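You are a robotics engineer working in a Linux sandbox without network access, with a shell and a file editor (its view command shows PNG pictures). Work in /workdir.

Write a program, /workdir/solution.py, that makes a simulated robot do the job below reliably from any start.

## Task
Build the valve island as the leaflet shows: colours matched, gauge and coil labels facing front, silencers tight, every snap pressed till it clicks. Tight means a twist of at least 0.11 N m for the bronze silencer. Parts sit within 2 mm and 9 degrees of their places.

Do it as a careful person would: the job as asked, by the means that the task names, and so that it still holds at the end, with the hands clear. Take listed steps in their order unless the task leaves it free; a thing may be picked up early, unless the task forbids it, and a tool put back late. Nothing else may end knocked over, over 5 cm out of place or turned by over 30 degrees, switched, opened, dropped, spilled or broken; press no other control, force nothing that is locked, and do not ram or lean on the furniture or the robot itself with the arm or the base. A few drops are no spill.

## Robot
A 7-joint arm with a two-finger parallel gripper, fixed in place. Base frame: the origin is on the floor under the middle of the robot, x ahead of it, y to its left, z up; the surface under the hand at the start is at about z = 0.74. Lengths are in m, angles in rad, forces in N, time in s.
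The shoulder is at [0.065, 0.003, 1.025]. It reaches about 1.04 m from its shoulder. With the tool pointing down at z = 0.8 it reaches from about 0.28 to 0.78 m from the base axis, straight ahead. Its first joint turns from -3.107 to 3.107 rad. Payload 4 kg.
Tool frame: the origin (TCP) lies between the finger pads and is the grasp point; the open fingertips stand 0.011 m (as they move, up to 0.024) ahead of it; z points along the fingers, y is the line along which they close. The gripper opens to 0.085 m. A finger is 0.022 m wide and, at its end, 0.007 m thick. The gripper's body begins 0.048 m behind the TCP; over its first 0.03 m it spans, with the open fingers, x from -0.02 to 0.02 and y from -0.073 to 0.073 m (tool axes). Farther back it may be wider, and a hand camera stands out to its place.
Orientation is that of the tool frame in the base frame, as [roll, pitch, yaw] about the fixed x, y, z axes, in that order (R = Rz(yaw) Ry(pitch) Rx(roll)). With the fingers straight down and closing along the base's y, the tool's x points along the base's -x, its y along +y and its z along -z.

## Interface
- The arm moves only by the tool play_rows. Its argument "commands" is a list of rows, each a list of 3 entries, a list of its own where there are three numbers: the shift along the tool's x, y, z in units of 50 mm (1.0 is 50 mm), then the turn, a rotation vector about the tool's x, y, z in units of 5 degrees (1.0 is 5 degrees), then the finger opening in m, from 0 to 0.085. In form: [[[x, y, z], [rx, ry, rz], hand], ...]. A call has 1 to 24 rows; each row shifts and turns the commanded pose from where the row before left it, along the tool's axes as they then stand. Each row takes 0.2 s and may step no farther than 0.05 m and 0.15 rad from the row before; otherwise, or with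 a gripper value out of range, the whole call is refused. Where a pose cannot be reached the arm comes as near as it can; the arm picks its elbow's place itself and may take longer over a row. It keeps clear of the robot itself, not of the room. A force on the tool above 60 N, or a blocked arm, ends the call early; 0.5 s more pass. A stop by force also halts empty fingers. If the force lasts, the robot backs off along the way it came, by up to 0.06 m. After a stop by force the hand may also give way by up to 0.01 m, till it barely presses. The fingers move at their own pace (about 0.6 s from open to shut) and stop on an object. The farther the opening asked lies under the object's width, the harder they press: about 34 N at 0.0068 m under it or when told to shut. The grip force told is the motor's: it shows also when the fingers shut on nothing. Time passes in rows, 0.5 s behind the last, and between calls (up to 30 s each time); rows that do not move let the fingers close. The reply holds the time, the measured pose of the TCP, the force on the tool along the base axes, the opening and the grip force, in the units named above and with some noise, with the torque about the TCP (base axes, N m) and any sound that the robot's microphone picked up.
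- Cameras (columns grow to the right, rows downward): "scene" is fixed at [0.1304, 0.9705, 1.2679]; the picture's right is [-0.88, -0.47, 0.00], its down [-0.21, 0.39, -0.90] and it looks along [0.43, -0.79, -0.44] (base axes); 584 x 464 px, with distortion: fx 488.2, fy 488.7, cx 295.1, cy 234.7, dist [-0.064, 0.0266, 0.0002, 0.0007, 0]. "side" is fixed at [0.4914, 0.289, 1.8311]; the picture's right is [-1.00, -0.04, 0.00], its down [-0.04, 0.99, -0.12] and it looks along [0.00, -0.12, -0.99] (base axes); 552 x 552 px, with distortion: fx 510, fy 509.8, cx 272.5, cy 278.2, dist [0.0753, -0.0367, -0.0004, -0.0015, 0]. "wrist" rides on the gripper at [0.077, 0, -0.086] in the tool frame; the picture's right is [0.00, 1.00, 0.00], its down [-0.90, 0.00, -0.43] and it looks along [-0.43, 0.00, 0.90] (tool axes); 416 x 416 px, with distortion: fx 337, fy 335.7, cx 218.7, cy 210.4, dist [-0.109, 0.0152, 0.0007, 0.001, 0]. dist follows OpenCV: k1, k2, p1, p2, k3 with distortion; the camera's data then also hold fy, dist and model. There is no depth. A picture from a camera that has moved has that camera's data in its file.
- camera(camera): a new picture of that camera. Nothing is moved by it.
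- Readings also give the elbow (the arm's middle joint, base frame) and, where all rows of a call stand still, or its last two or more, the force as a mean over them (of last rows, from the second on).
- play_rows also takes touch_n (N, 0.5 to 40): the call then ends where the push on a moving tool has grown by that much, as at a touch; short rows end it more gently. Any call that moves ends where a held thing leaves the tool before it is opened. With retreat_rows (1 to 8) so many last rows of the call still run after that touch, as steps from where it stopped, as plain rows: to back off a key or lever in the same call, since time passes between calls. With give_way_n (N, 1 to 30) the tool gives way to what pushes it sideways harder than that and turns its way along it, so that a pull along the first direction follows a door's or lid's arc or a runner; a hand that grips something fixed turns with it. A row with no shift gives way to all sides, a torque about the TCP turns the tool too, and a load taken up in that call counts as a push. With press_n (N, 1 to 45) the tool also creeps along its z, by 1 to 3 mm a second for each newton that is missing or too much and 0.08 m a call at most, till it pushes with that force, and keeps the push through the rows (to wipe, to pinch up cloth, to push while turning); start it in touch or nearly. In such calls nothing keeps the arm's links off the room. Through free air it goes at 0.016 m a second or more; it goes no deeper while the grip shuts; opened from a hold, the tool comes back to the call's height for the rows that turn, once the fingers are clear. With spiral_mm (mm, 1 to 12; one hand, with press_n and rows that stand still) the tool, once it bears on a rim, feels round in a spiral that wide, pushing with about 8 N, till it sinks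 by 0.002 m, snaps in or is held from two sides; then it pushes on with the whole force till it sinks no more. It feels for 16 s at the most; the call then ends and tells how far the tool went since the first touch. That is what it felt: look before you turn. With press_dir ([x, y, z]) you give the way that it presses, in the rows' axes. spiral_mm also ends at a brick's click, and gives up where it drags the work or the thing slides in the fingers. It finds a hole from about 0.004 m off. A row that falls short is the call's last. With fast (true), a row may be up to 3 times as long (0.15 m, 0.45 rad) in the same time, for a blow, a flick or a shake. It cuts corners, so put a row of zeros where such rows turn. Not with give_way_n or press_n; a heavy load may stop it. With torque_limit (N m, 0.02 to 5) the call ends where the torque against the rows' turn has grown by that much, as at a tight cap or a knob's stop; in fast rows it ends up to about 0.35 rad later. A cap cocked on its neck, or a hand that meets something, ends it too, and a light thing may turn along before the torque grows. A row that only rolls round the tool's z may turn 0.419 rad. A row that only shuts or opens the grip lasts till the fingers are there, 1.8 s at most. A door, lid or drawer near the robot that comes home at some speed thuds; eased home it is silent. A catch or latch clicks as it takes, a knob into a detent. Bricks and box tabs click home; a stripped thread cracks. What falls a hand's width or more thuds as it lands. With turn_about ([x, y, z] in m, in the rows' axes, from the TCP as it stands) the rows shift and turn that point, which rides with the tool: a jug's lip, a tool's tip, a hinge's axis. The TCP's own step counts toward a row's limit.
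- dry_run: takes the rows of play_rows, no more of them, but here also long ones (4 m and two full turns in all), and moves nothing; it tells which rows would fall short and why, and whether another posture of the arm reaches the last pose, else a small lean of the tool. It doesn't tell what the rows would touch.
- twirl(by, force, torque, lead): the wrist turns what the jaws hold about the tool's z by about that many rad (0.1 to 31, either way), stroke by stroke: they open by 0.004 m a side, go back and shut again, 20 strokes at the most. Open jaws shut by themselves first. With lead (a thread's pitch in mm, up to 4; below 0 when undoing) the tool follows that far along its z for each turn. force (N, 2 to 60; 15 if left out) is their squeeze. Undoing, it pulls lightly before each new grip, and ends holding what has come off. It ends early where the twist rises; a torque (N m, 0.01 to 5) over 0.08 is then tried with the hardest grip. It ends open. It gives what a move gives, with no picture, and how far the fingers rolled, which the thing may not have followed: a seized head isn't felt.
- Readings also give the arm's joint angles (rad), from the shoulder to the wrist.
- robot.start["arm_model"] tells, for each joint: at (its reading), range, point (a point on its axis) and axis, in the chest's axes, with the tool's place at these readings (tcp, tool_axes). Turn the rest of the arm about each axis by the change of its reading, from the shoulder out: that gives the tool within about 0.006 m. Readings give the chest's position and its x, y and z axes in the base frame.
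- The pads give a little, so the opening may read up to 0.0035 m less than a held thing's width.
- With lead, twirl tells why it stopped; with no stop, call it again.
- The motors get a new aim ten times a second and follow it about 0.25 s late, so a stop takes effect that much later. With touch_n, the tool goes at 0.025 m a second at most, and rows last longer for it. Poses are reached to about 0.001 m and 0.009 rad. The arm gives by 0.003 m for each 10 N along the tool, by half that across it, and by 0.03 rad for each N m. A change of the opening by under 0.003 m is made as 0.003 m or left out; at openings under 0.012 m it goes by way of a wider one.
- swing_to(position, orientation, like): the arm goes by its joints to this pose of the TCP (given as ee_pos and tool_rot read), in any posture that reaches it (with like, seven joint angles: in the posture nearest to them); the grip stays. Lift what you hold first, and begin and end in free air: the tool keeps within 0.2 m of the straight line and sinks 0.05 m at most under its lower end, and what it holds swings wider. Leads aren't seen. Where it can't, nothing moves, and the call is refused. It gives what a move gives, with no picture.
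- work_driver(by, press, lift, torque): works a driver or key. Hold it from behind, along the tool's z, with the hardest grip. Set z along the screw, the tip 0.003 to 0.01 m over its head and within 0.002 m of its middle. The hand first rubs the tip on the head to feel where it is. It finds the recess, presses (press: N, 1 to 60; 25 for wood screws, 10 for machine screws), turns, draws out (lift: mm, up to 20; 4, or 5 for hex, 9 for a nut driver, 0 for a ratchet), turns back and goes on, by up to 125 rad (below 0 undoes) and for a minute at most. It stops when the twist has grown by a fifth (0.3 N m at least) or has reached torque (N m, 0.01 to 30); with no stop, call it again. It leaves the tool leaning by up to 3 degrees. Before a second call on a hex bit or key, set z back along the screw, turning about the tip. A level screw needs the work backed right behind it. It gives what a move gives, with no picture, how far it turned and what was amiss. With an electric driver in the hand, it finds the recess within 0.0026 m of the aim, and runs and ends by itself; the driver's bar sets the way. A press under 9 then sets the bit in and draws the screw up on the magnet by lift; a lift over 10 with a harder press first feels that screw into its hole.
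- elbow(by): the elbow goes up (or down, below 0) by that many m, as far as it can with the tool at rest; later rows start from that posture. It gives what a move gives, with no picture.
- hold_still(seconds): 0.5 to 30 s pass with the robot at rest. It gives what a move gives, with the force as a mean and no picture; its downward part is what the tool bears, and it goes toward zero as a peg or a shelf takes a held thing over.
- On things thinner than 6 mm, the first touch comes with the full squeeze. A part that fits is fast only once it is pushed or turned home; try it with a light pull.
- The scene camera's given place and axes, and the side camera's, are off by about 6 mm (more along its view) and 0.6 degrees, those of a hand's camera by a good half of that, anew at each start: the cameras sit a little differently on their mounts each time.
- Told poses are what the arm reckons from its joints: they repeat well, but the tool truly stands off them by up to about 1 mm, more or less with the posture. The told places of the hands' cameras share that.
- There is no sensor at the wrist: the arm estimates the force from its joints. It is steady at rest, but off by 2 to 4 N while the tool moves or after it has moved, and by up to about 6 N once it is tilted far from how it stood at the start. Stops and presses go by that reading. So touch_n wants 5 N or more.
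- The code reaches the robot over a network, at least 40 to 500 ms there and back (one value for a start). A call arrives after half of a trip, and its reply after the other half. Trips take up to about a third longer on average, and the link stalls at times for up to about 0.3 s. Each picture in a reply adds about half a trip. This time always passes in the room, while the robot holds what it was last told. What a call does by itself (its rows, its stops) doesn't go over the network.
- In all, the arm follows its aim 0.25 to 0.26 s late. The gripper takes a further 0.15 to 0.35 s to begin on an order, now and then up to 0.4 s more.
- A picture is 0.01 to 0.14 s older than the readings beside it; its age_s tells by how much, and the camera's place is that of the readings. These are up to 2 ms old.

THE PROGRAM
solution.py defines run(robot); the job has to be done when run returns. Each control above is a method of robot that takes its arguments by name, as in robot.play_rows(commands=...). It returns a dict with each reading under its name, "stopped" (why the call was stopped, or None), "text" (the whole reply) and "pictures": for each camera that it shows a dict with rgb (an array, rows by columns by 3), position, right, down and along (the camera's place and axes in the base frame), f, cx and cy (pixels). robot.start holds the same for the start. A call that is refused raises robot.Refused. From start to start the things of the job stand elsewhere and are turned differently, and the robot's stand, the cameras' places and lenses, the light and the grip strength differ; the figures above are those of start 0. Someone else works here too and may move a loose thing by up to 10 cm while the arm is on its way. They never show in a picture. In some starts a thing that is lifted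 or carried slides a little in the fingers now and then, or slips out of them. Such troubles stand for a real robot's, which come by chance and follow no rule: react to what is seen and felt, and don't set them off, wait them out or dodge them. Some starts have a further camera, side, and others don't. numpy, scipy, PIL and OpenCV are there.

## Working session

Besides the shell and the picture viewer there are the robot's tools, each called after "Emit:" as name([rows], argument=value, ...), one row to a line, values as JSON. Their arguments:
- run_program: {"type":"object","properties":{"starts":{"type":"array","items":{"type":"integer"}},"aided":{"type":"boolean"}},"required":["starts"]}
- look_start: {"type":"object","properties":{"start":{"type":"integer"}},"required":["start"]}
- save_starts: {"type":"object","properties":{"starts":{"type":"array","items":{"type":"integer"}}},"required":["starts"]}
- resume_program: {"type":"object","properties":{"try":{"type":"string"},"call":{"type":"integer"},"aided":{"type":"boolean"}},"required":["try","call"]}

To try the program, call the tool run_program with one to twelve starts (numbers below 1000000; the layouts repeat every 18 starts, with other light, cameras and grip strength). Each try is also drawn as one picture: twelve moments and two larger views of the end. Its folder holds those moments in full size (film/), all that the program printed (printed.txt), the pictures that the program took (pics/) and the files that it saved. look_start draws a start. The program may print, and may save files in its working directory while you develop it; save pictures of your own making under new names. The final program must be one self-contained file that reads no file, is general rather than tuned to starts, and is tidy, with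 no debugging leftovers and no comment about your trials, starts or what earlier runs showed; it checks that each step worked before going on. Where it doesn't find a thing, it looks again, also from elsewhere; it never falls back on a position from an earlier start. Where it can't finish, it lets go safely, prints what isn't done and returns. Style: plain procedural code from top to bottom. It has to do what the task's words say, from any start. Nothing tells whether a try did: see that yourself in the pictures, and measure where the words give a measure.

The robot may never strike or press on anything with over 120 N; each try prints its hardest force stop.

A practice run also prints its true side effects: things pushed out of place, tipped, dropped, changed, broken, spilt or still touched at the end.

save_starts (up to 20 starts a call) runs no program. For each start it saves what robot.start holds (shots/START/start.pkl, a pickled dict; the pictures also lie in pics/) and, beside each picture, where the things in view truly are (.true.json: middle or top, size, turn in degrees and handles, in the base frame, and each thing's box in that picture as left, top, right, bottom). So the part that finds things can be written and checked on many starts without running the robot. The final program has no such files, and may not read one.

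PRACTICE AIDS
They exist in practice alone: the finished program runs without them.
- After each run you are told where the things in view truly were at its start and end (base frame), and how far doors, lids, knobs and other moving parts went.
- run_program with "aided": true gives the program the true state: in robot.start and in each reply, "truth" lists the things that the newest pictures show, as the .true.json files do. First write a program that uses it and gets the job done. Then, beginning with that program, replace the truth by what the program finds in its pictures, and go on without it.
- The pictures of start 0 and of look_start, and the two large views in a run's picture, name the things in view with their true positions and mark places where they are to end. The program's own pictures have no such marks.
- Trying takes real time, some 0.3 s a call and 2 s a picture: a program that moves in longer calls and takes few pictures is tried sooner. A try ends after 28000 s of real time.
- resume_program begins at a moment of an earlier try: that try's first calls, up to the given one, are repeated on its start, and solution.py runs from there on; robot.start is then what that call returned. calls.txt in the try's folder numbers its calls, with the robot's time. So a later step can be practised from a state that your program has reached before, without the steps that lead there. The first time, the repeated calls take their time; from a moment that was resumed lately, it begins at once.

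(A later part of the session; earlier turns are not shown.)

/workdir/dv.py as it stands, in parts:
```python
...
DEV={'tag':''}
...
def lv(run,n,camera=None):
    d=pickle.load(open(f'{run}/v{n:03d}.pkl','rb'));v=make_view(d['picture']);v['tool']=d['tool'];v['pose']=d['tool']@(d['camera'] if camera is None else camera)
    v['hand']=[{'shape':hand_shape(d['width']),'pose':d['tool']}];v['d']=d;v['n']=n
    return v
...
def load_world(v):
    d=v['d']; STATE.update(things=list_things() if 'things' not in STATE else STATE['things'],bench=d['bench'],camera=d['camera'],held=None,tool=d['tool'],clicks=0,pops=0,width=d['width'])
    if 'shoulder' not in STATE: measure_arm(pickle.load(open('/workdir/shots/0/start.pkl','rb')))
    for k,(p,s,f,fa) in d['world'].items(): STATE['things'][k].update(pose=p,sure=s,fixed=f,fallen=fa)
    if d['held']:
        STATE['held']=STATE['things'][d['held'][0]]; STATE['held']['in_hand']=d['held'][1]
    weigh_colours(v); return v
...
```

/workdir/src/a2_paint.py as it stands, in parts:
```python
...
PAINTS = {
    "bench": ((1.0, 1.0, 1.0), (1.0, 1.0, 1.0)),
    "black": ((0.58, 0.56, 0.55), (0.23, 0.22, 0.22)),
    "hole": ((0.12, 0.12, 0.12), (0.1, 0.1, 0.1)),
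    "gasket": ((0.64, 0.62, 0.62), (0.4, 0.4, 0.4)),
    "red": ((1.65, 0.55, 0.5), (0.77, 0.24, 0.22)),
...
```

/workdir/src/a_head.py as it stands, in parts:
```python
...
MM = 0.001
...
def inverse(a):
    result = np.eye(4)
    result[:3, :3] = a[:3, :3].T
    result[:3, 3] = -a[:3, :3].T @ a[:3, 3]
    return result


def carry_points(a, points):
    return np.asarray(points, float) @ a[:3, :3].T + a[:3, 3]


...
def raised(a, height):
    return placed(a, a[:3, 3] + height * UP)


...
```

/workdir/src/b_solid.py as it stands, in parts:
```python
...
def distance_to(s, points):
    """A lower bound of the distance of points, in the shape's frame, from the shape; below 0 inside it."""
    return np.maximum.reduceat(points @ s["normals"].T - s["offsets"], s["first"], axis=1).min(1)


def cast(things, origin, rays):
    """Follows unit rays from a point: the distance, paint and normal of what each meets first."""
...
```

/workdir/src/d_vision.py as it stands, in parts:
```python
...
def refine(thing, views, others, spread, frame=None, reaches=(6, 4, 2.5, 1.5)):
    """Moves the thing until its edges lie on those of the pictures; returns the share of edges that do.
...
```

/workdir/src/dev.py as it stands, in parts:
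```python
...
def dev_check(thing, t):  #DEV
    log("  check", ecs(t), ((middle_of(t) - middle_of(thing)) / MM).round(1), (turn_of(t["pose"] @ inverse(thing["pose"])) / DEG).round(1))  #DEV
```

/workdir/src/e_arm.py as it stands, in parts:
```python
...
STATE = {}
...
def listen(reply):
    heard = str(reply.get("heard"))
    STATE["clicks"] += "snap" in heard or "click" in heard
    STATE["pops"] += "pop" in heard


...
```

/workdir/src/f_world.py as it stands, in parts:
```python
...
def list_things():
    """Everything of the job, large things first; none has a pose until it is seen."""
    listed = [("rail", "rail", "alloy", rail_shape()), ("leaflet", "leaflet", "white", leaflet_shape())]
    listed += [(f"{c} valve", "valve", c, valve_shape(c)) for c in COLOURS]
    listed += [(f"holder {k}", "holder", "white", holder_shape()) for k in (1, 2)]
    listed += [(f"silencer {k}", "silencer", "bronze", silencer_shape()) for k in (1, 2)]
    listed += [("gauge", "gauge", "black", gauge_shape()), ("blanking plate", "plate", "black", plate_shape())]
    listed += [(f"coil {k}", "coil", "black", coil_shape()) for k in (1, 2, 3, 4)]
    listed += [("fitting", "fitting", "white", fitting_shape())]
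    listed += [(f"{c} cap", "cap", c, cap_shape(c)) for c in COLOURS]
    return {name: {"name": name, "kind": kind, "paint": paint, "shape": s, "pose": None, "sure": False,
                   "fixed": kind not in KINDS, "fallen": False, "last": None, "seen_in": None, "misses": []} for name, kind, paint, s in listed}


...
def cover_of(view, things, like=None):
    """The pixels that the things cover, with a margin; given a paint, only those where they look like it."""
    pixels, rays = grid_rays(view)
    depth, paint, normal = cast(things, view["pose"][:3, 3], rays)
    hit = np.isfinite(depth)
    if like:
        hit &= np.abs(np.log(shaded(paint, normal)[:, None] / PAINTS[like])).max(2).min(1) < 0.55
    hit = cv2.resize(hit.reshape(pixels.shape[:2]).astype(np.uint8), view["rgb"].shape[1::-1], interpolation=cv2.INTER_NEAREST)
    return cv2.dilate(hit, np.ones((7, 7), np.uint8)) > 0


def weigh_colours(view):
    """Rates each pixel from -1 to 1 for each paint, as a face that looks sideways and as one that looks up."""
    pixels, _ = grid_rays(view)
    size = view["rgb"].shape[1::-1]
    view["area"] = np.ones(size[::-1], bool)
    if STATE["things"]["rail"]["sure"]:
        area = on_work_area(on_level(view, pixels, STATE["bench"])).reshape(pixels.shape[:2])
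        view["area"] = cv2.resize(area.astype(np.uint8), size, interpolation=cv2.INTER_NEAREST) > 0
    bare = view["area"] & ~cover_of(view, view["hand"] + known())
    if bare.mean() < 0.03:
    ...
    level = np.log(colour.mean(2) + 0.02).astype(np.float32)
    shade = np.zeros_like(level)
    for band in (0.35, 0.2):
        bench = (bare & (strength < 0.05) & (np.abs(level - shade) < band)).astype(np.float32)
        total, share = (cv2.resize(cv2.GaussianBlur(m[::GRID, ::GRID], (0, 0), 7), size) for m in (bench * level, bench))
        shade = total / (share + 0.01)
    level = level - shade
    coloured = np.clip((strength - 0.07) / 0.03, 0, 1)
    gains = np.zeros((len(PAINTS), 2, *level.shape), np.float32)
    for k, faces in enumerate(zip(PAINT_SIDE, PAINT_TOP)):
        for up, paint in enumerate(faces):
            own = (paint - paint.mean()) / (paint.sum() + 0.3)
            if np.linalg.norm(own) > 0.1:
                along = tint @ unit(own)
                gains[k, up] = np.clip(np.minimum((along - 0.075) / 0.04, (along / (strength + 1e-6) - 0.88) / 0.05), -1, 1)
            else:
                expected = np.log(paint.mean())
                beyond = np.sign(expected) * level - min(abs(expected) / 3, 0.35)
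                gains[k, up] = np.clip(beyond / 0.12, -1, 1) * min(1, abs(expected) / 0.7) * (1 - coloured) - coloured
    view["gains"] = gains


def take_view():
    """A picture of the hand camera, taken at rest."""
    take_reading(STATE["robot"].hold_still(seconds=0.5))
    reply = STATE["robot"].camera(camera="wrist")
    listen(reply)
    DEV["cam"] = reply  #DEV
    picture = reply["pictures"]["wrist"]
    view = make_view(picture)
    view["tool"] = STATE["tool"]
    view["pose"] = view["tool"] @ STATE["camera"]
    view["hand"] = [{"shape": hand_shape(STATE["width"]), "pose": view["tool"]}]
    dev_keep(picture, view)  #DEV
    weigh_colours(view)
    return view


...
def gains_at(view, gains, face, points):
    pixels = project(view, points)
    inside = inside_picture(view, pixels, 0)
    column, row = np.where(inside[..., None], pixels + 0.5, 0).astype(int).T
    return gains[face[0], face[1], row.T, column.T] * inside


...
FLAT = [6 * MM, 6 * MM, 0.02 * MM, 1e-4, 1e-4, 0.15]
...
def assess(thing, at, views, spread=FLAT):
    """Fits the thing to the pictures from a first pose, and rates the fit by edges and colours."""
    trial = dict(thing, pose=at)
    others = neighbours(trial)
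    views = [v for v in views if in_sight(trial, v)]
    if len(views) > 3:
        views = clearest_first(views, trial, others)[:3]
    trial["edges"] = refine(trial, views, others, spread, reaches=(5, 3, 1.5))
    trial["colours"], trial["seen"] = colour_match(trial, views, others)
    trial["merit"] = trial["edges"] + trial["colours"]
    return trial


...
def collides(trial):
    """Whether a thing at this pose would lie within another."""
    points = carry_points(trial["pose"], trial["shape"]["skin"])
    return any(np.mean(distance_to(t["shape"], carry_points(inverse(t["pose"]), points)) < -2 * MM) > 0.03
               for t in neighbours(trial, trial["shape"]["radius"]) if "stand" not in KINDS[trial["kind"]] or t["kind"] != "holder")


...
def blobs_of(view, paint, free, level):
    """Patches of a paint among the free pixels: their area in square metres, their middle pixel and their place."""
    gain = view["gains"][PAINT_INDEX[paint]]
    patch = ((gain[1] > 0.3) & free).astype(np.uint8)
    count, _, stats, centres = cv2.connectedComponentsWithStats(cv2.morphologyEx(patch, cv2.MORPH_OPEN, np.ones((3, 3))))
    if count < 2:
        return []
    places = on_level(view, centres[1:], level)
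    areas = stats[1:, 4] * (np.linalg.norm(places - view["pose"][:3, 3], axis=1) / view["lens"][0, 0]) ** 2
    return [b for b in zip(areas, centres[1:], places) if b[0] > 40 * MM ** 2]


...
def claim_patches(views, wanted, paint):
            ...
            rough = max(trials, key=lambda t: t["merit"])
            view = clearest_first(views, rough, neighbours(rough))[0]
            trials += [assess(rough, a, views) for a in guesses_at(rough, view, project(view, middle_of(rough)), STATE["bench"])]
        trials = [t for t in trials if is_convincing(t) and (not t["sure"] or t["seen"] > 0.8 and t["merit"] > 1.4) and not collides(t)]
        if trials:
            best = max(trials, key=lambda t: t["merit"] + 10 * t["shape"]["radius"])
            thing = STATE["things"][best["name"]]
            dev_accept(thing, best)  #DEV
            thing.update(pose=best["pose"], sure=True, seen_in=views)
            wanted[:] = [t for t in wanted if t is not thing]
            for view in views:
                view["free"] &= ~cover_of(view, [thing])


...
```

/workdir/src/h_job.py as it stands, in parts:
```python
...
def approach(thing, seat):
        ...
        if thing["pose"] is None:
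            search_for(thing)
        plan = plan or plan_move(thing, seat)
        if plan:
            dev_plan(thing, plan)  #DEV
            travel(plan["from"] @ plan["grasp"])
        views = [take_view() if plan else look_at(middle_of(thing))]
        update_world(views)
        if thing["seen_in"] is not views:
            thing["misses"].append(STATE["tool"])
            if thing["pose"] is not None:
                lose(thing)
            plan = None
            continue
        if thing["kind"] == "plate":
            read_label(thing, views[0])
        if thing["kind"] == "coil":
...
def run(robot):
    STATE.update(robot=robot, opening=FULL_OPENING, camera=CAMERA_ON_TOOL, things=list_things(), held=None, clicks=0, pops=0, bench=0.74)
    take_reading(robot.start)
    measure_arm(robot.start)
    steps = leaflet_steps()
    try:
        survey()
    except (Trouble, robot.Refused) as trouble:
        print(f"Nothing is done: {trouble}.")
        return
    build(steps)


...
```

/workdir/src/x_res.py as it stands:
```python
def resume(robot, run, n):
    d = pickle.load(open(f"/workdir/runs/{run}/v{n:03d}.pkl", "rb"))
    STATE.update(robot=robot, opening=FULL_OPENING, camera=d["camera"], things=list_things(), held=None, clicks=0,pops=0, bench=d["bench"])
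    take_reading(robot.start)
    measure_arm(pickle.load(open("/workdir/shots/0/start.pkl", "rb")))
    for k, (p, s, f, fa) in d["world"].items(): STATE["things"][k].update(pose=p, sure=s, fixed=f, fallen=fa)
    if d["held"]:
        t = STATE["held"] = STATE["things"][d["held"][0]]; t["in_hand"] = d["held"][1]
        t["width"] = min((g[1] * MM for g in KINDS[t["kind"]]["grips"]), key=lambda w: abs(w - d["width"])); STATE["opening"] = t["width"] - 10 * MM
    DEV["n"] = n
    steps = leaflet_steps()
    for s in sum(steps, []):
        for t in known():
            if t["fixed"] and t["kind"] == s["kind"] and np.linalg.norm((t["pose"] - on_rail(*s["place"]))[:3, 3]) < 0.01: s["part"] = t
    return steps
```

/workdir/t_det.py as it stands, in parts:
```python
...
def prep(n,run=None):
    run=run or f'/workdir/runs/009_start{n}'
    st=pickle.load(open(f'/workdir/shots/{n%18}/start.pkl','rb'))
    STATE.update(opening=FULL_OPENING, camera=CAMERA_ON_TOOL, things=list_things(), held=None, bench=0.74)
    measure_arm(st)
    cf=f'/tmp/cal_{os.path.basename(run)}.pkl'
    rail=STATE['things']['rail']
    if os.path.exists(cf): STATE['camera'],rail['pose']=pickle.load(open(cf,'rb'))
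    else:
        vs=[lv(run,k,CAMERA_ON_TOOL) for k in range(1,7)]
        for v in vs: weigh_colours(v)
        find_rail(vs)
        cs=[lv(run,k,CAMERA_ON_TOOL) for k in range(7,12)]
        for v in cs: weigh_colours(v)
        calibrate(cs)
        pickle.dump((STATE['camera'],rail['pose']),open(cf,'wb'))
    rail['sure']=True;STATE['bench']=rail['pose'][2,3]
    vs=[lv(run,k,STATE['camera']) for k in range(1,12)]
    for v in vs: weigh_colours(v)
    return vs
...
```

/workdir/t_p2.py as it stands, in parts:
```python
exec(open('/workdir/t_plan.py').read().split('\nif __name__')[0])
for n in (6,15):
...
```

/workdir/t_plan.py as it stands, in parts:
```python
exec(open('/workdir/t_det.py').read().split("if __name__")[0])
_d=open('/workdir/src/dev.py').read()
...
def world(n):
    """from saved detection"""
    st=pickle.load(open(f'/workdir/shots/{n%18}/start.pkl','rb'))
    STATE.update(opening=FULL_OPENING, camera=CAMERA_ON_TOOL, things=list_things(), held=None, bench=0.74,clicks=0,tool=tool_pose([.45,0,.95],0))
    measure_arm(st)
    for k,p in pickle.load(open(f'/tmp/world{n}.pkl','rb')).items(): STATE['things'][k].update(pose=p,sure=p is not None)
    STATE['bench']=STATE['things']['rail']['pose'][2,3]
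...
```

View /workdir/v/a.png

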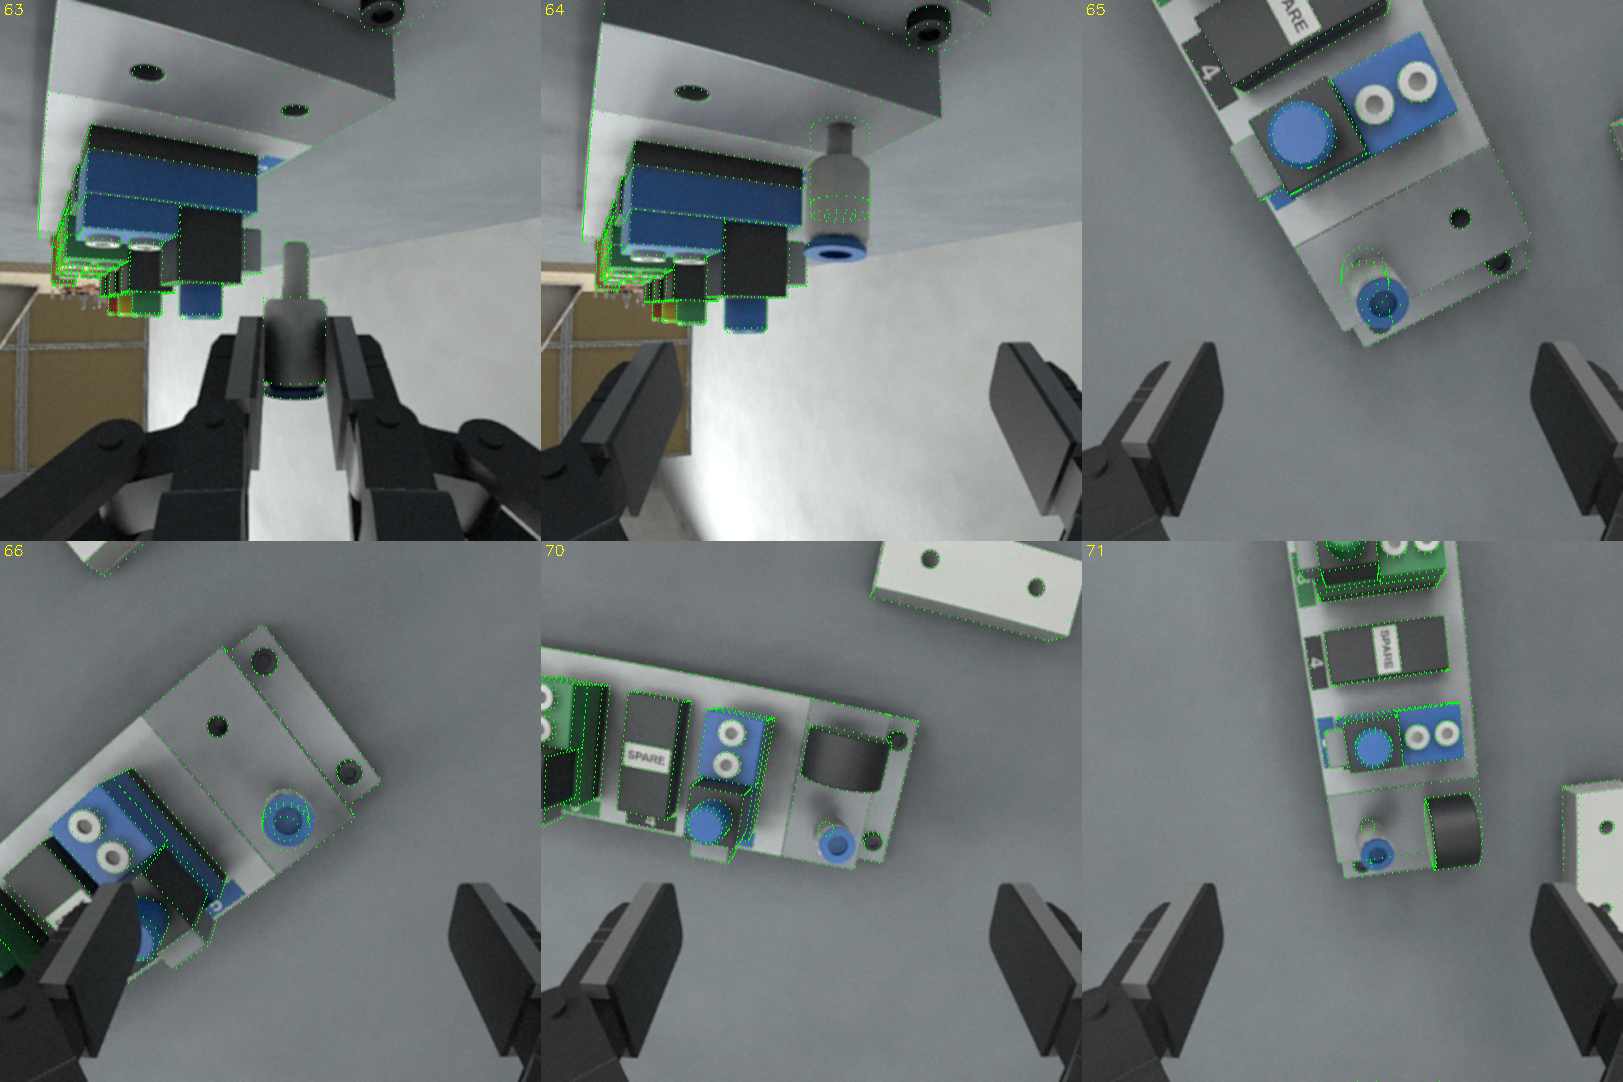

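```bash
cd /workdir && for r in 010_start2 011_start2 012_start19 012_start24 012_start30 014_start33 014_start47 014_start36 014_start41; do echo "--- $r"; sed -n '/== push-in fitting/,/== gauge/p' runs/$r/log.txt | grep -v "  down\| shut" | cut -c1-200 | head -30; done
```

```text
--- 010_start2
[957s v65] == push-in fitting
[957s v65]   plan fitting [0.7336 0.0548 0.7496] cost 11.3 w18 tip [ 0.  6. 12.] h-6 l0 o30 -> (array([0.48, 0.22, 0.75]), array([ 0., -1.,  0.])) h90 l0 o30
[968s v66]   plan fitting [0.7339 0.0545 0.7496] cost 11.1 w18 tip [ 0.  6. 12.] h-6 l0 o30 -> (array([0.48, 0.22, 0.75]), array([ 0., -1.,  0.])) h90 l0 o30
[988s v67]   grip 0.49 [0.1 0.1 0.4] [ 0.  -1.3  0.1] w 0.0188
[993s v67]     set down [ 0.6 -0.3  0. ] F [2. 1. 7.] w 18.8 36.4  
[994s v67]     eased  F [3. 1. 3.] w 18.8 37.2  
[996s v67]   plan fitting [0.4839 0.2252 0.7496] cost 6.8 w18 tip [ 0.  0. 12.] h90 l-45 o30 -> home h45 l45 o30
[1006s v68]   lost gauge [ 0.765  -0.1302  0.7812] e/c/s 0.15 -0.19 0.75
[1006s v68]   plan fitting [0.4823 0.2257 0.7496] cost 6.7 w18 tip [ 0.  0. 12.] h91 l-45 o30 -> home h45 l45 o30
[1026s v69]   grip 0.53 [-0.   0.3 -0.5] [ 0.1 -1.7  0.1] w 0.0184
[1026s v69]   aim 0.95 [-0.4894  0.4848 -0.0005]
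[1032s v69]     before [ 0.1 -0.8 21.3] F [1. 1. 3.] w 18.4 39.9  
[1034s v69]    .  stopped in row 7: the force on the tool changed by as much as was asked; the commanded pose now lies on the row's line, as far along as the tool got w 0.0184 [0.598, -0.0584, 0.8093]
[1034s v69]     touch [-0.1 -0.3 10.1] F [ 2. -1. -2.] w 18.4 39.6  stop
[1052s v69]     spiral [-0.8 -2.8  4.7] F [12.  4.  9.] w 18.8 40.0 {'the tool went since the first touch': [-0.0011, -0.0022, -0.0023]} 
[1054s v69]     press 16.799999999999997 [-0.9 -2.8  4.6] F [11.  3. 15.] w 18.8 40.2  
[1055s v69]     press 24 [-1.  -3.   4.4] F [ 9.  2. 23.] w 18.8 39.5  
[1056s v69]     eased  F [14.  3.  2.] w 18.8 39.6  
[1063s v70]   check e/c/s 0.57 1.09 1.00 [-0.9 -0.4  7.2] [ 0.2 -0.  -0.4]
[1072s v70]    .  stopped in row 13: the force on the tool changed by as much as was asked; the commanded pose now lies on the row's line, as far along as the tool got w 0.0 [0.6116, -0.0467, 0.8275]
[1073s v70] TROUBLE push-in fitting it did not go fast
[1076s v70] == gauge
[1112s v73] == push-in fitting
[1112s v73]   plan fitting [ 0.6109 -0.0464  0.7755] cost 1.2 w18 tip [0. 2. 6.] h30 l15 o30 -> home h30 l15 o30
[1118s v74]   lost fitting [ 0.6093 -0.0472  0.7755] e/c/s 0.49 0.95 1.00
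[1170s v85]   detour
[1174s v85] TROUBLE push-in fitting the arm did not get there (None)
[1175s v85] == push-in fitting
[1226s v96]   detour
[1230s v96] TROUBLE push-in fitting the arm did not get there (None)
--- 011_start2
--- 012_start19
[983s v55] == push-in fitting
[983s v55]   plan fitting [ 0.589  -0.0794  0.7497] cost 7.8 w18 tip [ 0.  0. 12.] h-40 l-30 o30 -> home h60 l60 o30
[997s v56]   plan fitting [ 0.5898 -0.0798  0.7497] cost 7.7 w18 tip [ 0.  0. 12.] h-40 l-30 o30 -> home h60 l60 o30
[1019s v57]   grip 0.88 [-0.1  0.1 -0.1] [-0.   0.7 -0. ] w 0.0189 [0.88 0.76 0.75 0.73 0.78 0.24]
[1019s v57]   aim 0.92 [-0.1058 -0.4743 -0.0003]
[1028s v57]     before [-0.3 -0.1 20.6] F [ 1.  2. -2.] w 18.9 34.0  
[1030s v57]     touch [ 0.  -0.1 12.1] F [ 1.  2. -0.] w 18.9 34.2  stop
[1032s v57]     bears [-0.1 -0.2  7.4] F [1. 2. 2.] w 18.9 33.5  
[1033s v57]     eased  F [1. 2. 2.] w 18.9 33.7  
[1041s v58]   check e/c/s 0.82 0.93 1.00 [-0.1  0.4  5.4] [ 0.4  0.5 -0.7]
[1054s v58]     fingertips 20 [ 1.8 -0.1  3.2] F [-6. -1. 21.] w 0.0 26.8  
[1056s v58]    . snap  w 0.0 [0.6117, 0.0035, 0.8215]
[1056s v58]     fingertips 32 [ 0.8 -0.2 -1.1] F [-11.  -0.  33.] w 0.0 26.6  
[1063s v59]   check e/c/s 0.81 0.97 0.99 [-0.2  0.  -0.7] [ 0.3 -0.6  0.4]
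[1063s v59] == gauge
--- 012_start24
[1131s v66] == push-in fitting
[1131s v66]   plan fitting [0.5234 0.0304 0.749 ] cost 102.0 w18 tip [-1. -7.  8.] h-0 l-0 o55 -> (array([ 0.52, -0.14,  0.75]), array([0., 1., 0.])) h-21 l-0 o55
[1140s v67]   plan fitting [0.5225 0.0308 0.749 ] cost 101.8 w18 tip [-1. -7.  8.] h-0 l0 o56 -> (array([ 0.52, -0.14,  0.75]), array([0., 1., 0.])) h-21 l0 o56
[1158s v68]   grip 0.28 [0. 0. 0.] [ 0.  0. -0.] w 0.0312 [0.28 0.17 0.14 0.15 0.1  0.15]
[1167s v68]     set down [0.7 0.6 0.2] F [-1.  0.  6.] w 31.2 44.0  
[1168s v68]     eased  F [1. 0. 3.] w 31.2 44.8  
[1170s v68]   plan fitting [ 0.5202 -0.1454  0.7488] cost 8.1 w18 tip [ 0.  0. 12.] h39 l30 o30 -> home h-75 l-60 o30
[1183s v69]   plan fitting [ 0.5213 -0.1404  0.7488] cost 7.9 w18 tip [ 0.  0. 12.] h24 l30 o30 -> home h-75 l-60 o30
[1192s v70]   plan fitting [ 0.5214 -0.1402  0.7488] cost 11.2 w18 tip [ 0.  6. 12.] h24 l-0 o30 -> (array([ 0.52, -0.14,  0.75]), array([ 0., -1.,  0.])) h45 l-0 o30
[1201s v71]   plan fitting [ 0.5211 -0.1404  0.7488] cost 11.2 w18 tip [ 0.  6. 12.] h24 l-0 o30 -> (array([ 0.52, -0.14,  0.75]), array([ 0., -1.,  0.])) h45 l-0 o30
[1220s v72]   grip 0.65 [-0.3 -0.  -0.5] [-0.  -0.4 -0.1] w 0.0188 [0.65 0.64 0.47 0.62 0.65 0.32]
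[1229s v72]     set down [0.4 0.2 0.2] F [-2.  1.  4.] w 18.8 44.3  
[1231s v72]     eased  F [-1.  1.  1.] w 18.8 43.2  
[1233s v72]   plan fitting [ 0.5167 -0.1482  0.749 ] cost 6.8 w18 tip [ 0.  0. 12.] h45 l45 o30 -> home h-45 l-45 o30
[1244s v73]   plan fitting [ 0.5146 -0.1451  0.749 ] cost 6.7 w18 tip [ 0.  0. 12.] h45 l45 o30 -> home h-45 l-45 o30
[1267s v74]   grip 0.93 [-0.1  0.  -0.1] [-0.   0.3  0. ] w 0.0188 [0.93 0.81 0.32 0.15 0.86 0.02]
[1267s v74]   aim 0.78 [0.0482 0.0251 0.0008]
[1276s v74]     before [-0.3 -0.3 21.5] F [ 1. -1.  1.] w 18.8 40.2  
[1278s v74]     touch [-0.7  0.1 12.2] F [-1.  0.  1.] w 18.8 40.1  stop
[1280s v74]     bears [-0.5 -0.  11.3] F [-2. -0.  7.] w 18.8 39.5  
[1283s v74]    .  stopped in row 6: it sank and bears again, or is held from two sides; the commanded pose is now the measured one w 0.0188 [0.5727, -0.0085, 0.8048]
[1283s v74]     spiral [-0.5 -0.2  5.9] F [ 1. -0.  0.] w 18.8 40.4 {'the tool went since the first touch': [0.0, 0.0, -0.0054]} stop
[1284s v74]     eased  F [-0. -1.  4.] w 18.8 40.4  
[1292s v75]   check e/c/s 0.33 0.36 0.85 [ 0.2 -0.4  3. ] [-0.8 -0.8  0.2]
[1298s v76]   check e/c/s 0.92 0.94 1.00 [-0.3 -0.3  4.7] [ 1.2 -0.7 -0.3]
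[1310s v76]     fingertips 20 [1.1 0.  3.9] F [-5.  1. 20.] w 0.0 35.2  
[1312s v76]    . snap  w 0.0 [0.5614, 0.0042, 0.8216]
[1312s v76]     fingertips 32 [ 0.5  0.2 -0.3] F [-9.  1. 33.] w 0.0 34.5  
[1319s v77]   check e/c/s 0.84 0.98 1.00 [-0.2 -0.2 -0.3] [-0.  -0.5 -0.6]
[1319s v77] == gauge
--- 012_start30
[1183s v67] == push-in fitting
[1183s v67]   plan fitting [0.762  0.0967 0.7498] cost 8.0 w18 tip [ 0.  0. 12.] h59 l30 o30 -> home h-75 l-60 o30
[1196s v68]   plan fitting [0.7616 0.0971 0.7498] cost 7.9 w18 tip [ 0.  0. 12.] h59 l30 o30 -> home h-75 l-60 o30
[1209s v68]   detour
[1219s v69]   grip 0.95 [ 0.   0.1 -0.1] [ 0.   0.1 -0. ] w 0.0188 [0.95 0.88 0.36 0.35 0.85 0.22]
[1219s v69]   aim 0.8 [ 0.0799 -0.7499 -0.0034]
[1227s v69]     before [ 0.3 -0.  20.9] F [ 0.  1. -1.] w 18.8 37.9  
[1229s v69]     touch [-0.1  0.4 12. ] F [-0.  0.  1.] w 18.8 38.0  stop
[1231s v69]     bears [ 0.1 -0.1 10.9] F [-2. -0.  6.] w 18.8 38.2  
[1233s v69]     eased  F [-0.  0.  2.] w 18.8 37.9  
[1240s v70]   check e/c/s 0.09 -0.36 0.84 [1.9 0.3 2.5] [-0.2  1.3 -0.8]
[1240s v70]   detour
[1247s v71]   check e/c/s 0.16 0.47 1.00 [ 1.4 -1.6  3.6] [-1.7  1.3 -0.3]
[1253s v72]   check e/c/s 0.73 0.97 1.00 [ 2.4 -0.5  8.9] [0.7 3.1 0.3]
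[1253s v72] TROUBLE push-in fitting it does not stand on its seat
[1255s v72] == gauge
[1298s v75] == push-in fitting
[1378s v89] TROUBLE push-in fitting it was not found
[1380s v89] == push-in fitting
[1458s v103] TROUBLE push-in fitting it was not found
[1460s v103] == push-in fitting
[1539s v117] TROUBLE push-in fitting it was not found
[1543s v117] END ['push-in fitting (it was not found)']
--- 014_start33
[1088s v63] == push-in fitting
[1088s v63]   plan fitting [ 0.8555 -0.198   0.7498] cost 103.2 w18 tip [-2. -1. 16.] h30 l30 o39 -> (array([ 0.49, -0.2 ,  0.75]), array([-0.,  1.,  0.])) h20 l30 o39
[1098s v64]   plan fitting [ 0.8547 -0.1987  0.7498] cost 102.9 w18 tip [-2. -1. 16.] h30 l30 o38 -> (array([ 0.49, -0.2 ,  0.75]), array([ 0.,  1., -0.])) h20 l30 o38
[1116s v65]   grip -0.18 [1.3 0.1 2. ] [-0. -0.  0.] w 0.0193 [-0.26 -0.34 -0.31 -0.37 -0.43 -0.18 -0.23 -0.39 -0.68]
[1126s v65]     set down [-0.3  0.   0.4] F [-2.  2.  4.] w 19.3 28.1  
[1128s v65]     eased  F [-2.  2.  4.] w 19.3 27.8  
[1130s v65]   plan fitting [ 0.4952 -0.1982  0.7496] cost 8.0 w18 tip [ 0.  0. 12.] h44 l-30 o30 -> home h45 l60 o30
[1143s v66]   lost fitting [ 0.4959 -0.1972  0.7496] e/c/s 0.13 0.14 1.00
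[1143s v66]   found fitting [ 0.4994 -0.1987  0.7498] up [-0.  1.  0.] yaw 116 e/c/s 0.88 0.84 1.00
[1143s v66]   plan fitting [ 0.4994 -0.1987  0.7498] cost 7.8 w18 tip [ 0.  0. 12.] h26 l-30 o30 -> home h45 l60 o30
[1154s v67]   plan fitting [ 0.4994 -0.1986  0.7498] cost 7.7 w18 tip [ 0.  0. 12.] h26 l-30 o30 -> home h45 l60 o30
[1178s v68]   grip 1.23 [-0.5  0.1  0.4] [-0.   0.  -0.1] w 0.0188 [ 1.22  1.2   1.23  0.1  -0.1   1.18  1.04  0.85  0.56]
[1178s v68]   aim 0.71 [-0.7832 -0.7468 -0.0012]
[1183s v68]     before [-0.3  0.1 20.8] F [-3.  1.  3.] w 18.8 24.5  
[1185s v68]     touch [-0.3  0.2 10.6] F [-3.  0.  5.] w 18.8 24.7  stop
[1187s v68]     bears [-0.1  0.4 10.8] F [-2.  0.  7.] w 18.8 24.5  
[1189s v68]     eased  F [-3.  0.  3.] w 18.8 24.4  
[1197s v69]   check e/c/s 0.84 1.00 1.00 [-0.9 -0.4 10. ] [ 1.3 -1.5 -0.2]
[1203s v70]   check e/c/s 0.48 0.73 1.00 [-0.4  0.3  6.7] [ 1.  -0.9 -0.2]
[1210s v71]   check e/c/s 0.78 0.90 1.00 [-0.9 -0.8 14. ] [ 1.1 -3.  -0.8]
[1224s v71]     fingertips [ 2.1  0.2 -3.9] F [1. 1. 6.] w 0.0 23.6  
[1226s v71]     press 20  F [ 3. -0. 19.] w 0.0 19.4  
[1229s v71]    . snap  w 0.0 [0.6102, -0.0962, 0.8216]
[1229s v71]     press 32  F [ 5.  1. 32.] w 0.0 20.3  
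[1237s v72]   check e/c/s 0.83 0.90 0.99 [-0.5 -0.  -0.4] [ 0.4 -0.7  0.8]
[1237s v72] == gauge
--- 014_start47
[1091s v61] == push-in fitting
[1091s v61]   plan fitting [0.7349 0.1186 0.7492] cost 11.3 w18 tip [ 0.  6. 12.] h15 l0 o30 -> (array([ 0.53, -0.1 ,  0.75]), array([ 0., -1.,  0.])) h45 l-0 o30
[1104s v62]   plan fitting [0.7347 0.1186 0.7492] cost 11.1 w18 tip [ 0.  6. 12.] h15 l0 o30 -> (array([ 0.53, -0.1 ,  0.75]), array([ 0., -1.,  0.])) h45 l-0 o30
[1126s v63]   grip 0.4 [-0.   0.1 -0.3] [-0.  0. -0.] w 0.0189 [ 0.38  0.4   0.31  0.    0.    0.35 -0.17 -0.25  0.2 ]
[1136s v63]     set down [ 1.2  0.2 -0.3] F [-1. -1.  6.] w 18.9 29.7  
[1138s v63]     eased  F [-1. -1.  2.] w 18.9 29.0  
[1140s v63]   plan fitting [ 0.5295 -0.0998  0.7492] cost 6.8 w18 tip [ 0.  0. 12.] h45 l45 o30 -> home h-45 l-45 o30
[1153s v64]   plan fitting [ 0.5295 -0.0975  0.7492] cost 6.7 w18 tip [ 0.  0. 12.] h45 l45 o30 -> home h-45 l-45 o30
[1177s v65]   grip 0.78 [-0.   0.1  0. ] [-0.1  0.2  0.1] w 0.0189 [ 0.78  0.65  0.02 -0.34 -0.35  0.73 -0.11 -0.24  0.63]
[1177s v65]   aim 0.75 [ 0.3961 -0.0159  0.0003]
[1182s v65]     before [-0.1  0.1 21.4] F [ 0. -1.  1.] w 18.9 32.8  
[1184s v65]     touch [-0.7  0.2  9.7] F [ 0. -1. -2.] w 18.9 32.8  stop
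[1188s v65]     bears [-0.2 -0.4  6.4] F [-2.  0.  6.] w 18.9 32.5  
[1189s v65]     eased  F [-4. -1.  3.] w 18.9 33.0  
[1198s v66]   check e/c/s 0.31 0.29 0.87 [ 0.6 -0.3  3.7] [-0.9 -1.7  0.1]
[1205s v67]   check e/c/s 0.54 0.70 1.00 [ 0.5 -0.3  4.5] [ 1.6 -0.8 -2. ]
[1218s v67]     fingertips [ 1.3 -0.2  1. ] F [-1. -0.  7.] w 0.0 24.9  
[1220s v67]    . snap  w 0.0 [0.5609, 0.0539, 0.8215]
[1220s v67]     press 20  F [-0.  0. 15.] w 0.0 25.5  
[1228s v68]   check e/c/s 0.85 0.93 0.98 [-0.6  0.2 -0.8] [ 0.3 -1.   0.5]
[1228s v68] == gauge
--- 014_start36
--- 014_start41
```

```bash
cd /workdir && python - <<'E'
import re
def sub(path, a, b, count=1):
    s=open(path).read(); assert a in s, (path, a); open(path,'w').write(s.replace(a,b) if count==0 else s.replace(a,b,count))
F='src/f_world.py'
# memory
sub(F,'''    gains = np.zeros((len(PAINTS), 2, *level.shape), np.float32)
''','''    gains = np.zeros((len(PAINTS), 2, *level.shape), np.int8)
''')
sub(F,'''                gains[k, up] = np.clip(np.minimum((along - 0.075) / 0.04, (along / (strength + 1e-6) - 0.88) / 0.05), -1, 1)
''','''                gain = np.clip(np.minimum((along - 0.075) / 0.04, (along / (strength + 1e-6) - 0.88) / 0.05), -1, 1)
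''')
sub(F,'''                gains[k, up] = np.clip(beyond / 0.12, -1, 1) * min(1, abs(expected) / 0.7) * (1 - coloured) - coloured
''','''                gain = np.clip(beyond / 0.12, -1, 1) * min(1, abs(expected) / 0.7) * (1 - coloured) - coloured
            gains[k, up] = np.round(100 * gain)
''')
sub(F,'Rates each pixel from -1 to 1 for each paint','Rates each pixel from -100 to 100 for each paint')
sub(F,'''    return gains[face[0], face[1], row.T, column.T] * inside
''','''    return gains[face[0], face[1], row.T, column.T] * inside / 100
''')
sub(F,'(gain[1] > 0.3)','(gain[1] > 30)')
sub(F,'''    depth, paint, normal = cast(things, view["pose"][:3, 3], rays)
    hit''','''    parts = [cast(things, view["pose"][:3, 3], bundle) for bundle in np.array_split(rays, 8)]
    depth, paint, normal = (np.concatenate(column) for column in zip(*parts))
    hit''')
sub(F,'seen_in=views','seen_at=STATE["pictures"]',0)
sub(F,'"seen_in": None','"seen_at": 0')
sub(F,'''    listen(reply)
    DEV["cam"]''','''    listen(reply)
    STATE["pictures"] += 1
    DEV["cam"]''')
sub(F,'''    points = carry_points(trial["pose"], trial["shape"]["skin"])
    return any(np.mean(distance_to(t["shape"], carry_points(inverse(t["pose"]), points)) < -2 * MM) > 0.03
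''','''    points = carry_points(trial["pose"], trial["shape"]["skin"] - 2.5 * MM * trial["shape"]["skin_normal"])
    return any(np.mean(distance_to(t["shape"], carry_points(inverse(t["pose"]), points)) < 0) > 0.05
''')
sub(F,'''    trial["edges"] = refine(trial, views, others, spread, reaches=(5, 3, 1.5))
''','''    trial["edges"] = refine(trial, views, others, spread, reaches=(5, 3, 1.5) if spread is FLAT else (10, 6, 3, 1.5))
''')
H='src/h_job.py'
sub(H,'if thing["seen_in"] is not views:','if thing["seen_at"] != STATE["pictures"]:')
sub(H,'clicks=0, pops=0,','clicks=0, pops=0, pictures=0,')
sub('src/x_res.py','clicks=0,pops=0,','clicks=0,pops=0,pictures=n,')
sub('dv.py','clicks=0,pops=0,','clicks=0,pops=0,pictures=v["n"],')
sub('t_det.py','held=None, bench=0.74)','held=None, bench=0.74, pictures=11)')
sub('t_plan.py','held=None, bench=0.74,','held=None, bench=0.74, pictures=11,')
E
cat > /tmp/a.py <<'E'
exec(open('/workdir/dv.py').read()); exec(open('src/dev.py').read())
def log(*a): print(*a)
import time
for run,ns in [('014_start39',(64,65,66)),('012_start30',(70,71,72)),('014_start33',(69,70,71)),('014_start47',(66,67))]:
    vs=[load_world(lv('/workdir/runs/'+run,n)) for n in ns]
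    load_world(vs[0]); t=STATE['things']['fitting']; at=t['pose']
    for SP in ([1*MM,1*MM,3*MM,.03,.03,.1],[1.5*MM,1.5*MM,3*MM,.06,.06,.1]):
      print(run,SP)
      for k in range(len(vs)):
        views=vs[max(0,k-1):k+1]; t0=time.time()
        tr=[assess(t,raised(at,h*MM),views,SP) for h in np.arange(0,17,4)]
        print([round(x['merit'],2) for x in tr],round(time.time()-t0,1),end=''); dev_check(dict(t,pose=at),max(tr,key=lambda x:x['merit']))
E
python /tmp/a.py
```

```text
014_start39 [0.001, 0.001, 0.003, 0.03, 0.03, 0.1]
[np.float64(-0.26), np.float64(0.11), np.float64(1.08), np.float64(1.47), np.float64(0.24)] 0.2  check e/c/s 0.71 0.76 0.95 [ 1.  -0.7 12.6] [ 4.2  5.  -7.2]
[np.float64(0.21), np.float64(0.31), np.float64(0.94), np.float64(1.06), np.float64(0.71)] 0.2  check e/c/s 0.45 0.61 1.00 [ 0.9 -0.6 12.5] [ 4.5  4.8 -0.6]
[np.float64(1.04), np.float64(1.09), np.float64(0.4), np.float64(0.4), np.float64(0.43)] 0.2  check e/c/s 0.35 0.74 1.00 [ 2.2 -2.5  5.8] [2.2 2.8 0.2]
014_start39 [0.0015, 0.0015, 0.003, 0.06, 0.06, 0.1]
[np.float64(-0.27), np.float64(0.13), np.float64(1.21), np.float64(1.57), np.float64(0.38)] 0.1  check e/c/s 0.83 0.74 0.95 [ 1.1 -0.7 12.8] [6.  5.4 4. ]
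[np.float64(0.23), np.float64(0.35), np.float64(0.99), np.float64(1.08), np.float64(0.62)] 0.3  check e/c/s 0.46 0.62 1.00 [ 0.7 -0.1 12.6] [6.  5.4 4. ]
[np.float64(1.11), np.float64(1.42), np.float64(0.41), np.float64(0.4), np.float64(0.44)] 0.2  check e/c/s 0.50 0.92 1.00 [ 2.3 -2.  11.4] [ 6.7  5.6 -0.2]
012_start30 [0.001, 0.001, 0.003, 0.03, 0.03, 0.1]
[np.float64(-0.25), np.float64(-0.25), np.float64(0.21), np.float64(1.41), np.float64(1.51)] 0.1  check e/c/s 0.87 0.64 0.97 [ 2.5  0.2 13.7] [ 1.5  6.2 -4.2]
[np.float64(0.33), np.float64(0.42), np.float64(0.47), np.float64(1.63), np.float64(1.56)] 0.2  check e/c/s 0.82 0.81 1.00 [ 2.7 -1.1 14. ] [ 2.5  6.1 -0.9]
[np.float64(1.23), np.float64(1.74), np.float64(1.73), np.float64(1.74), np.float64(0.36)] 0.2  check e/c/s 0.75 0.99 1.00 [ 3. -1. 14.] [ 2.8  4.8 -0.2]
012_start30 [0.0015, 0.0015, 0.003, 0.06, 0.06, 0.1]
[np.float64(-0.24), np.float64(-0.23), np.float64(0.23), np.float64(1.52), np.float64(1.26)] 0.1  check e/c/s 0.88 0.63 0.97 [ 2.5  0.2 13.8] [ 2.1  6.6 -3.1]
[np.float64(0.36), np.float64(0.32), np.float64(0.48), np.float64(1.62), np.float64(1.64)] 0.2  check e/c/s 0.84 0.80 1.00 [ 2.6 -1.  14. ] [3.  6.2 2.8]
[np.float64(1.12), np.float64(1.73), np.float64(1.77), np.float64(1.79), np.float64(0.42)] 0.2  check e/c/s 0.77 1.02 1.00 [ 1.9 -0.5 14.2] [ 3.9  7.8 -0.1]
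014_start33 [0.001, 0.001, 0.003, 0.03, 0.03, 0.1]
[np.float64(1.85), np.float64(1.88), np.float64(1.88), np.float64(1.86), np.float64(1.84)] 0.1  check e/c/s 0.87 1.01 1.00 [-1.1 -0.5 10.8] [ 1.4 -1.7 -0.2]
[np.float64(1.23), np.float64(1.75), np.float64(1.76), np.float64(1.78), np.float64(1.77)] 0.2  check e/c/s 0.82 0.95 1.00 [-1.4 -1.  12.6] [ 1.5 -2.3  0.7]
[np.float64(1.41), np.float64(1.67), np.float64(1.67), np.float64(1.67), np.float64(1.66)] 0.2  check e/c/s 0.78 0.90 1.00 [-0.9 -0.8 14. ] [ 1.1 -3.  -0.7]
014_start33 [0.0015, 0.0015, 0.003, 0.06, 0.06, 0.1]
[np.float64(1.86), np.float64(1.88), np.float64(1.85), np.float64(1.85), np.float64(1.81)] 0.1  check e/c/s 0.87 1.00 1.00 [-1.  -0.2 10.5] [ 2.1 -1.8 -0.1]
[np.float64(1.24), np.float64(1.75), np.float64(1.77), np.float64(1.79), np.float64(1.78)] 0.2  check e/c/s 0.82 0.96 1.00 [-1.3 -1.  12.6] [ 1.6 -2.4  0.7]
[np.float64(1.33), np.float64(1.59), np.float64(1.66), np.float64(1.68), np.float64(1.66)] 0.2  check e/c/s 0.78 0.90 1.00 [-0.8 -0.8 14. ] [ 1.2 -3.3 -0.8]
014_start47 [0.001, 0.001, 0.003, 0.03, 0.03, 0.1]
[np.float64(0.21), np.float64(1.44), np.float64(1.45), np.float64(-0.16), np.float64(-0.17)] 0.1  check e/c/s 0.73 0.72 0.90 [ 0.4 -0.2  6.5] [0.6 0.5 0.3]
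[np.float64(1.19), np.float64(1.55), np.float64(1.55), np.float64(1.26), np.float64(1.02)] 0.2  check e/c/s 0.73 0.82 1.00 [ 0.3 -0.1  6.5] [ 0.8  0.5 -0. ]
014_start47 [0.0015, 0.0015, 0.003, 0.06, 0.06, 0.1]
[np.float64(0.26), np.float64(1.44), np.float64(1.45), np.float64(0.76), np.float64(-0.17)] 0.1  check e/c/s 0.73 0.72 0.90 [ 0.5 -0.3  6.5] [0.6 0.5 0.6]
[np.float64(1.2), np.float64(1.55), np.float64(1.55), np.float64(1.2), np.float64(1.09)] 0.2  check e/c/s 0.73 0.82 1.00 [ 0.3 -0.1  6.5] [ 0.9  0.6 -0. ]
```

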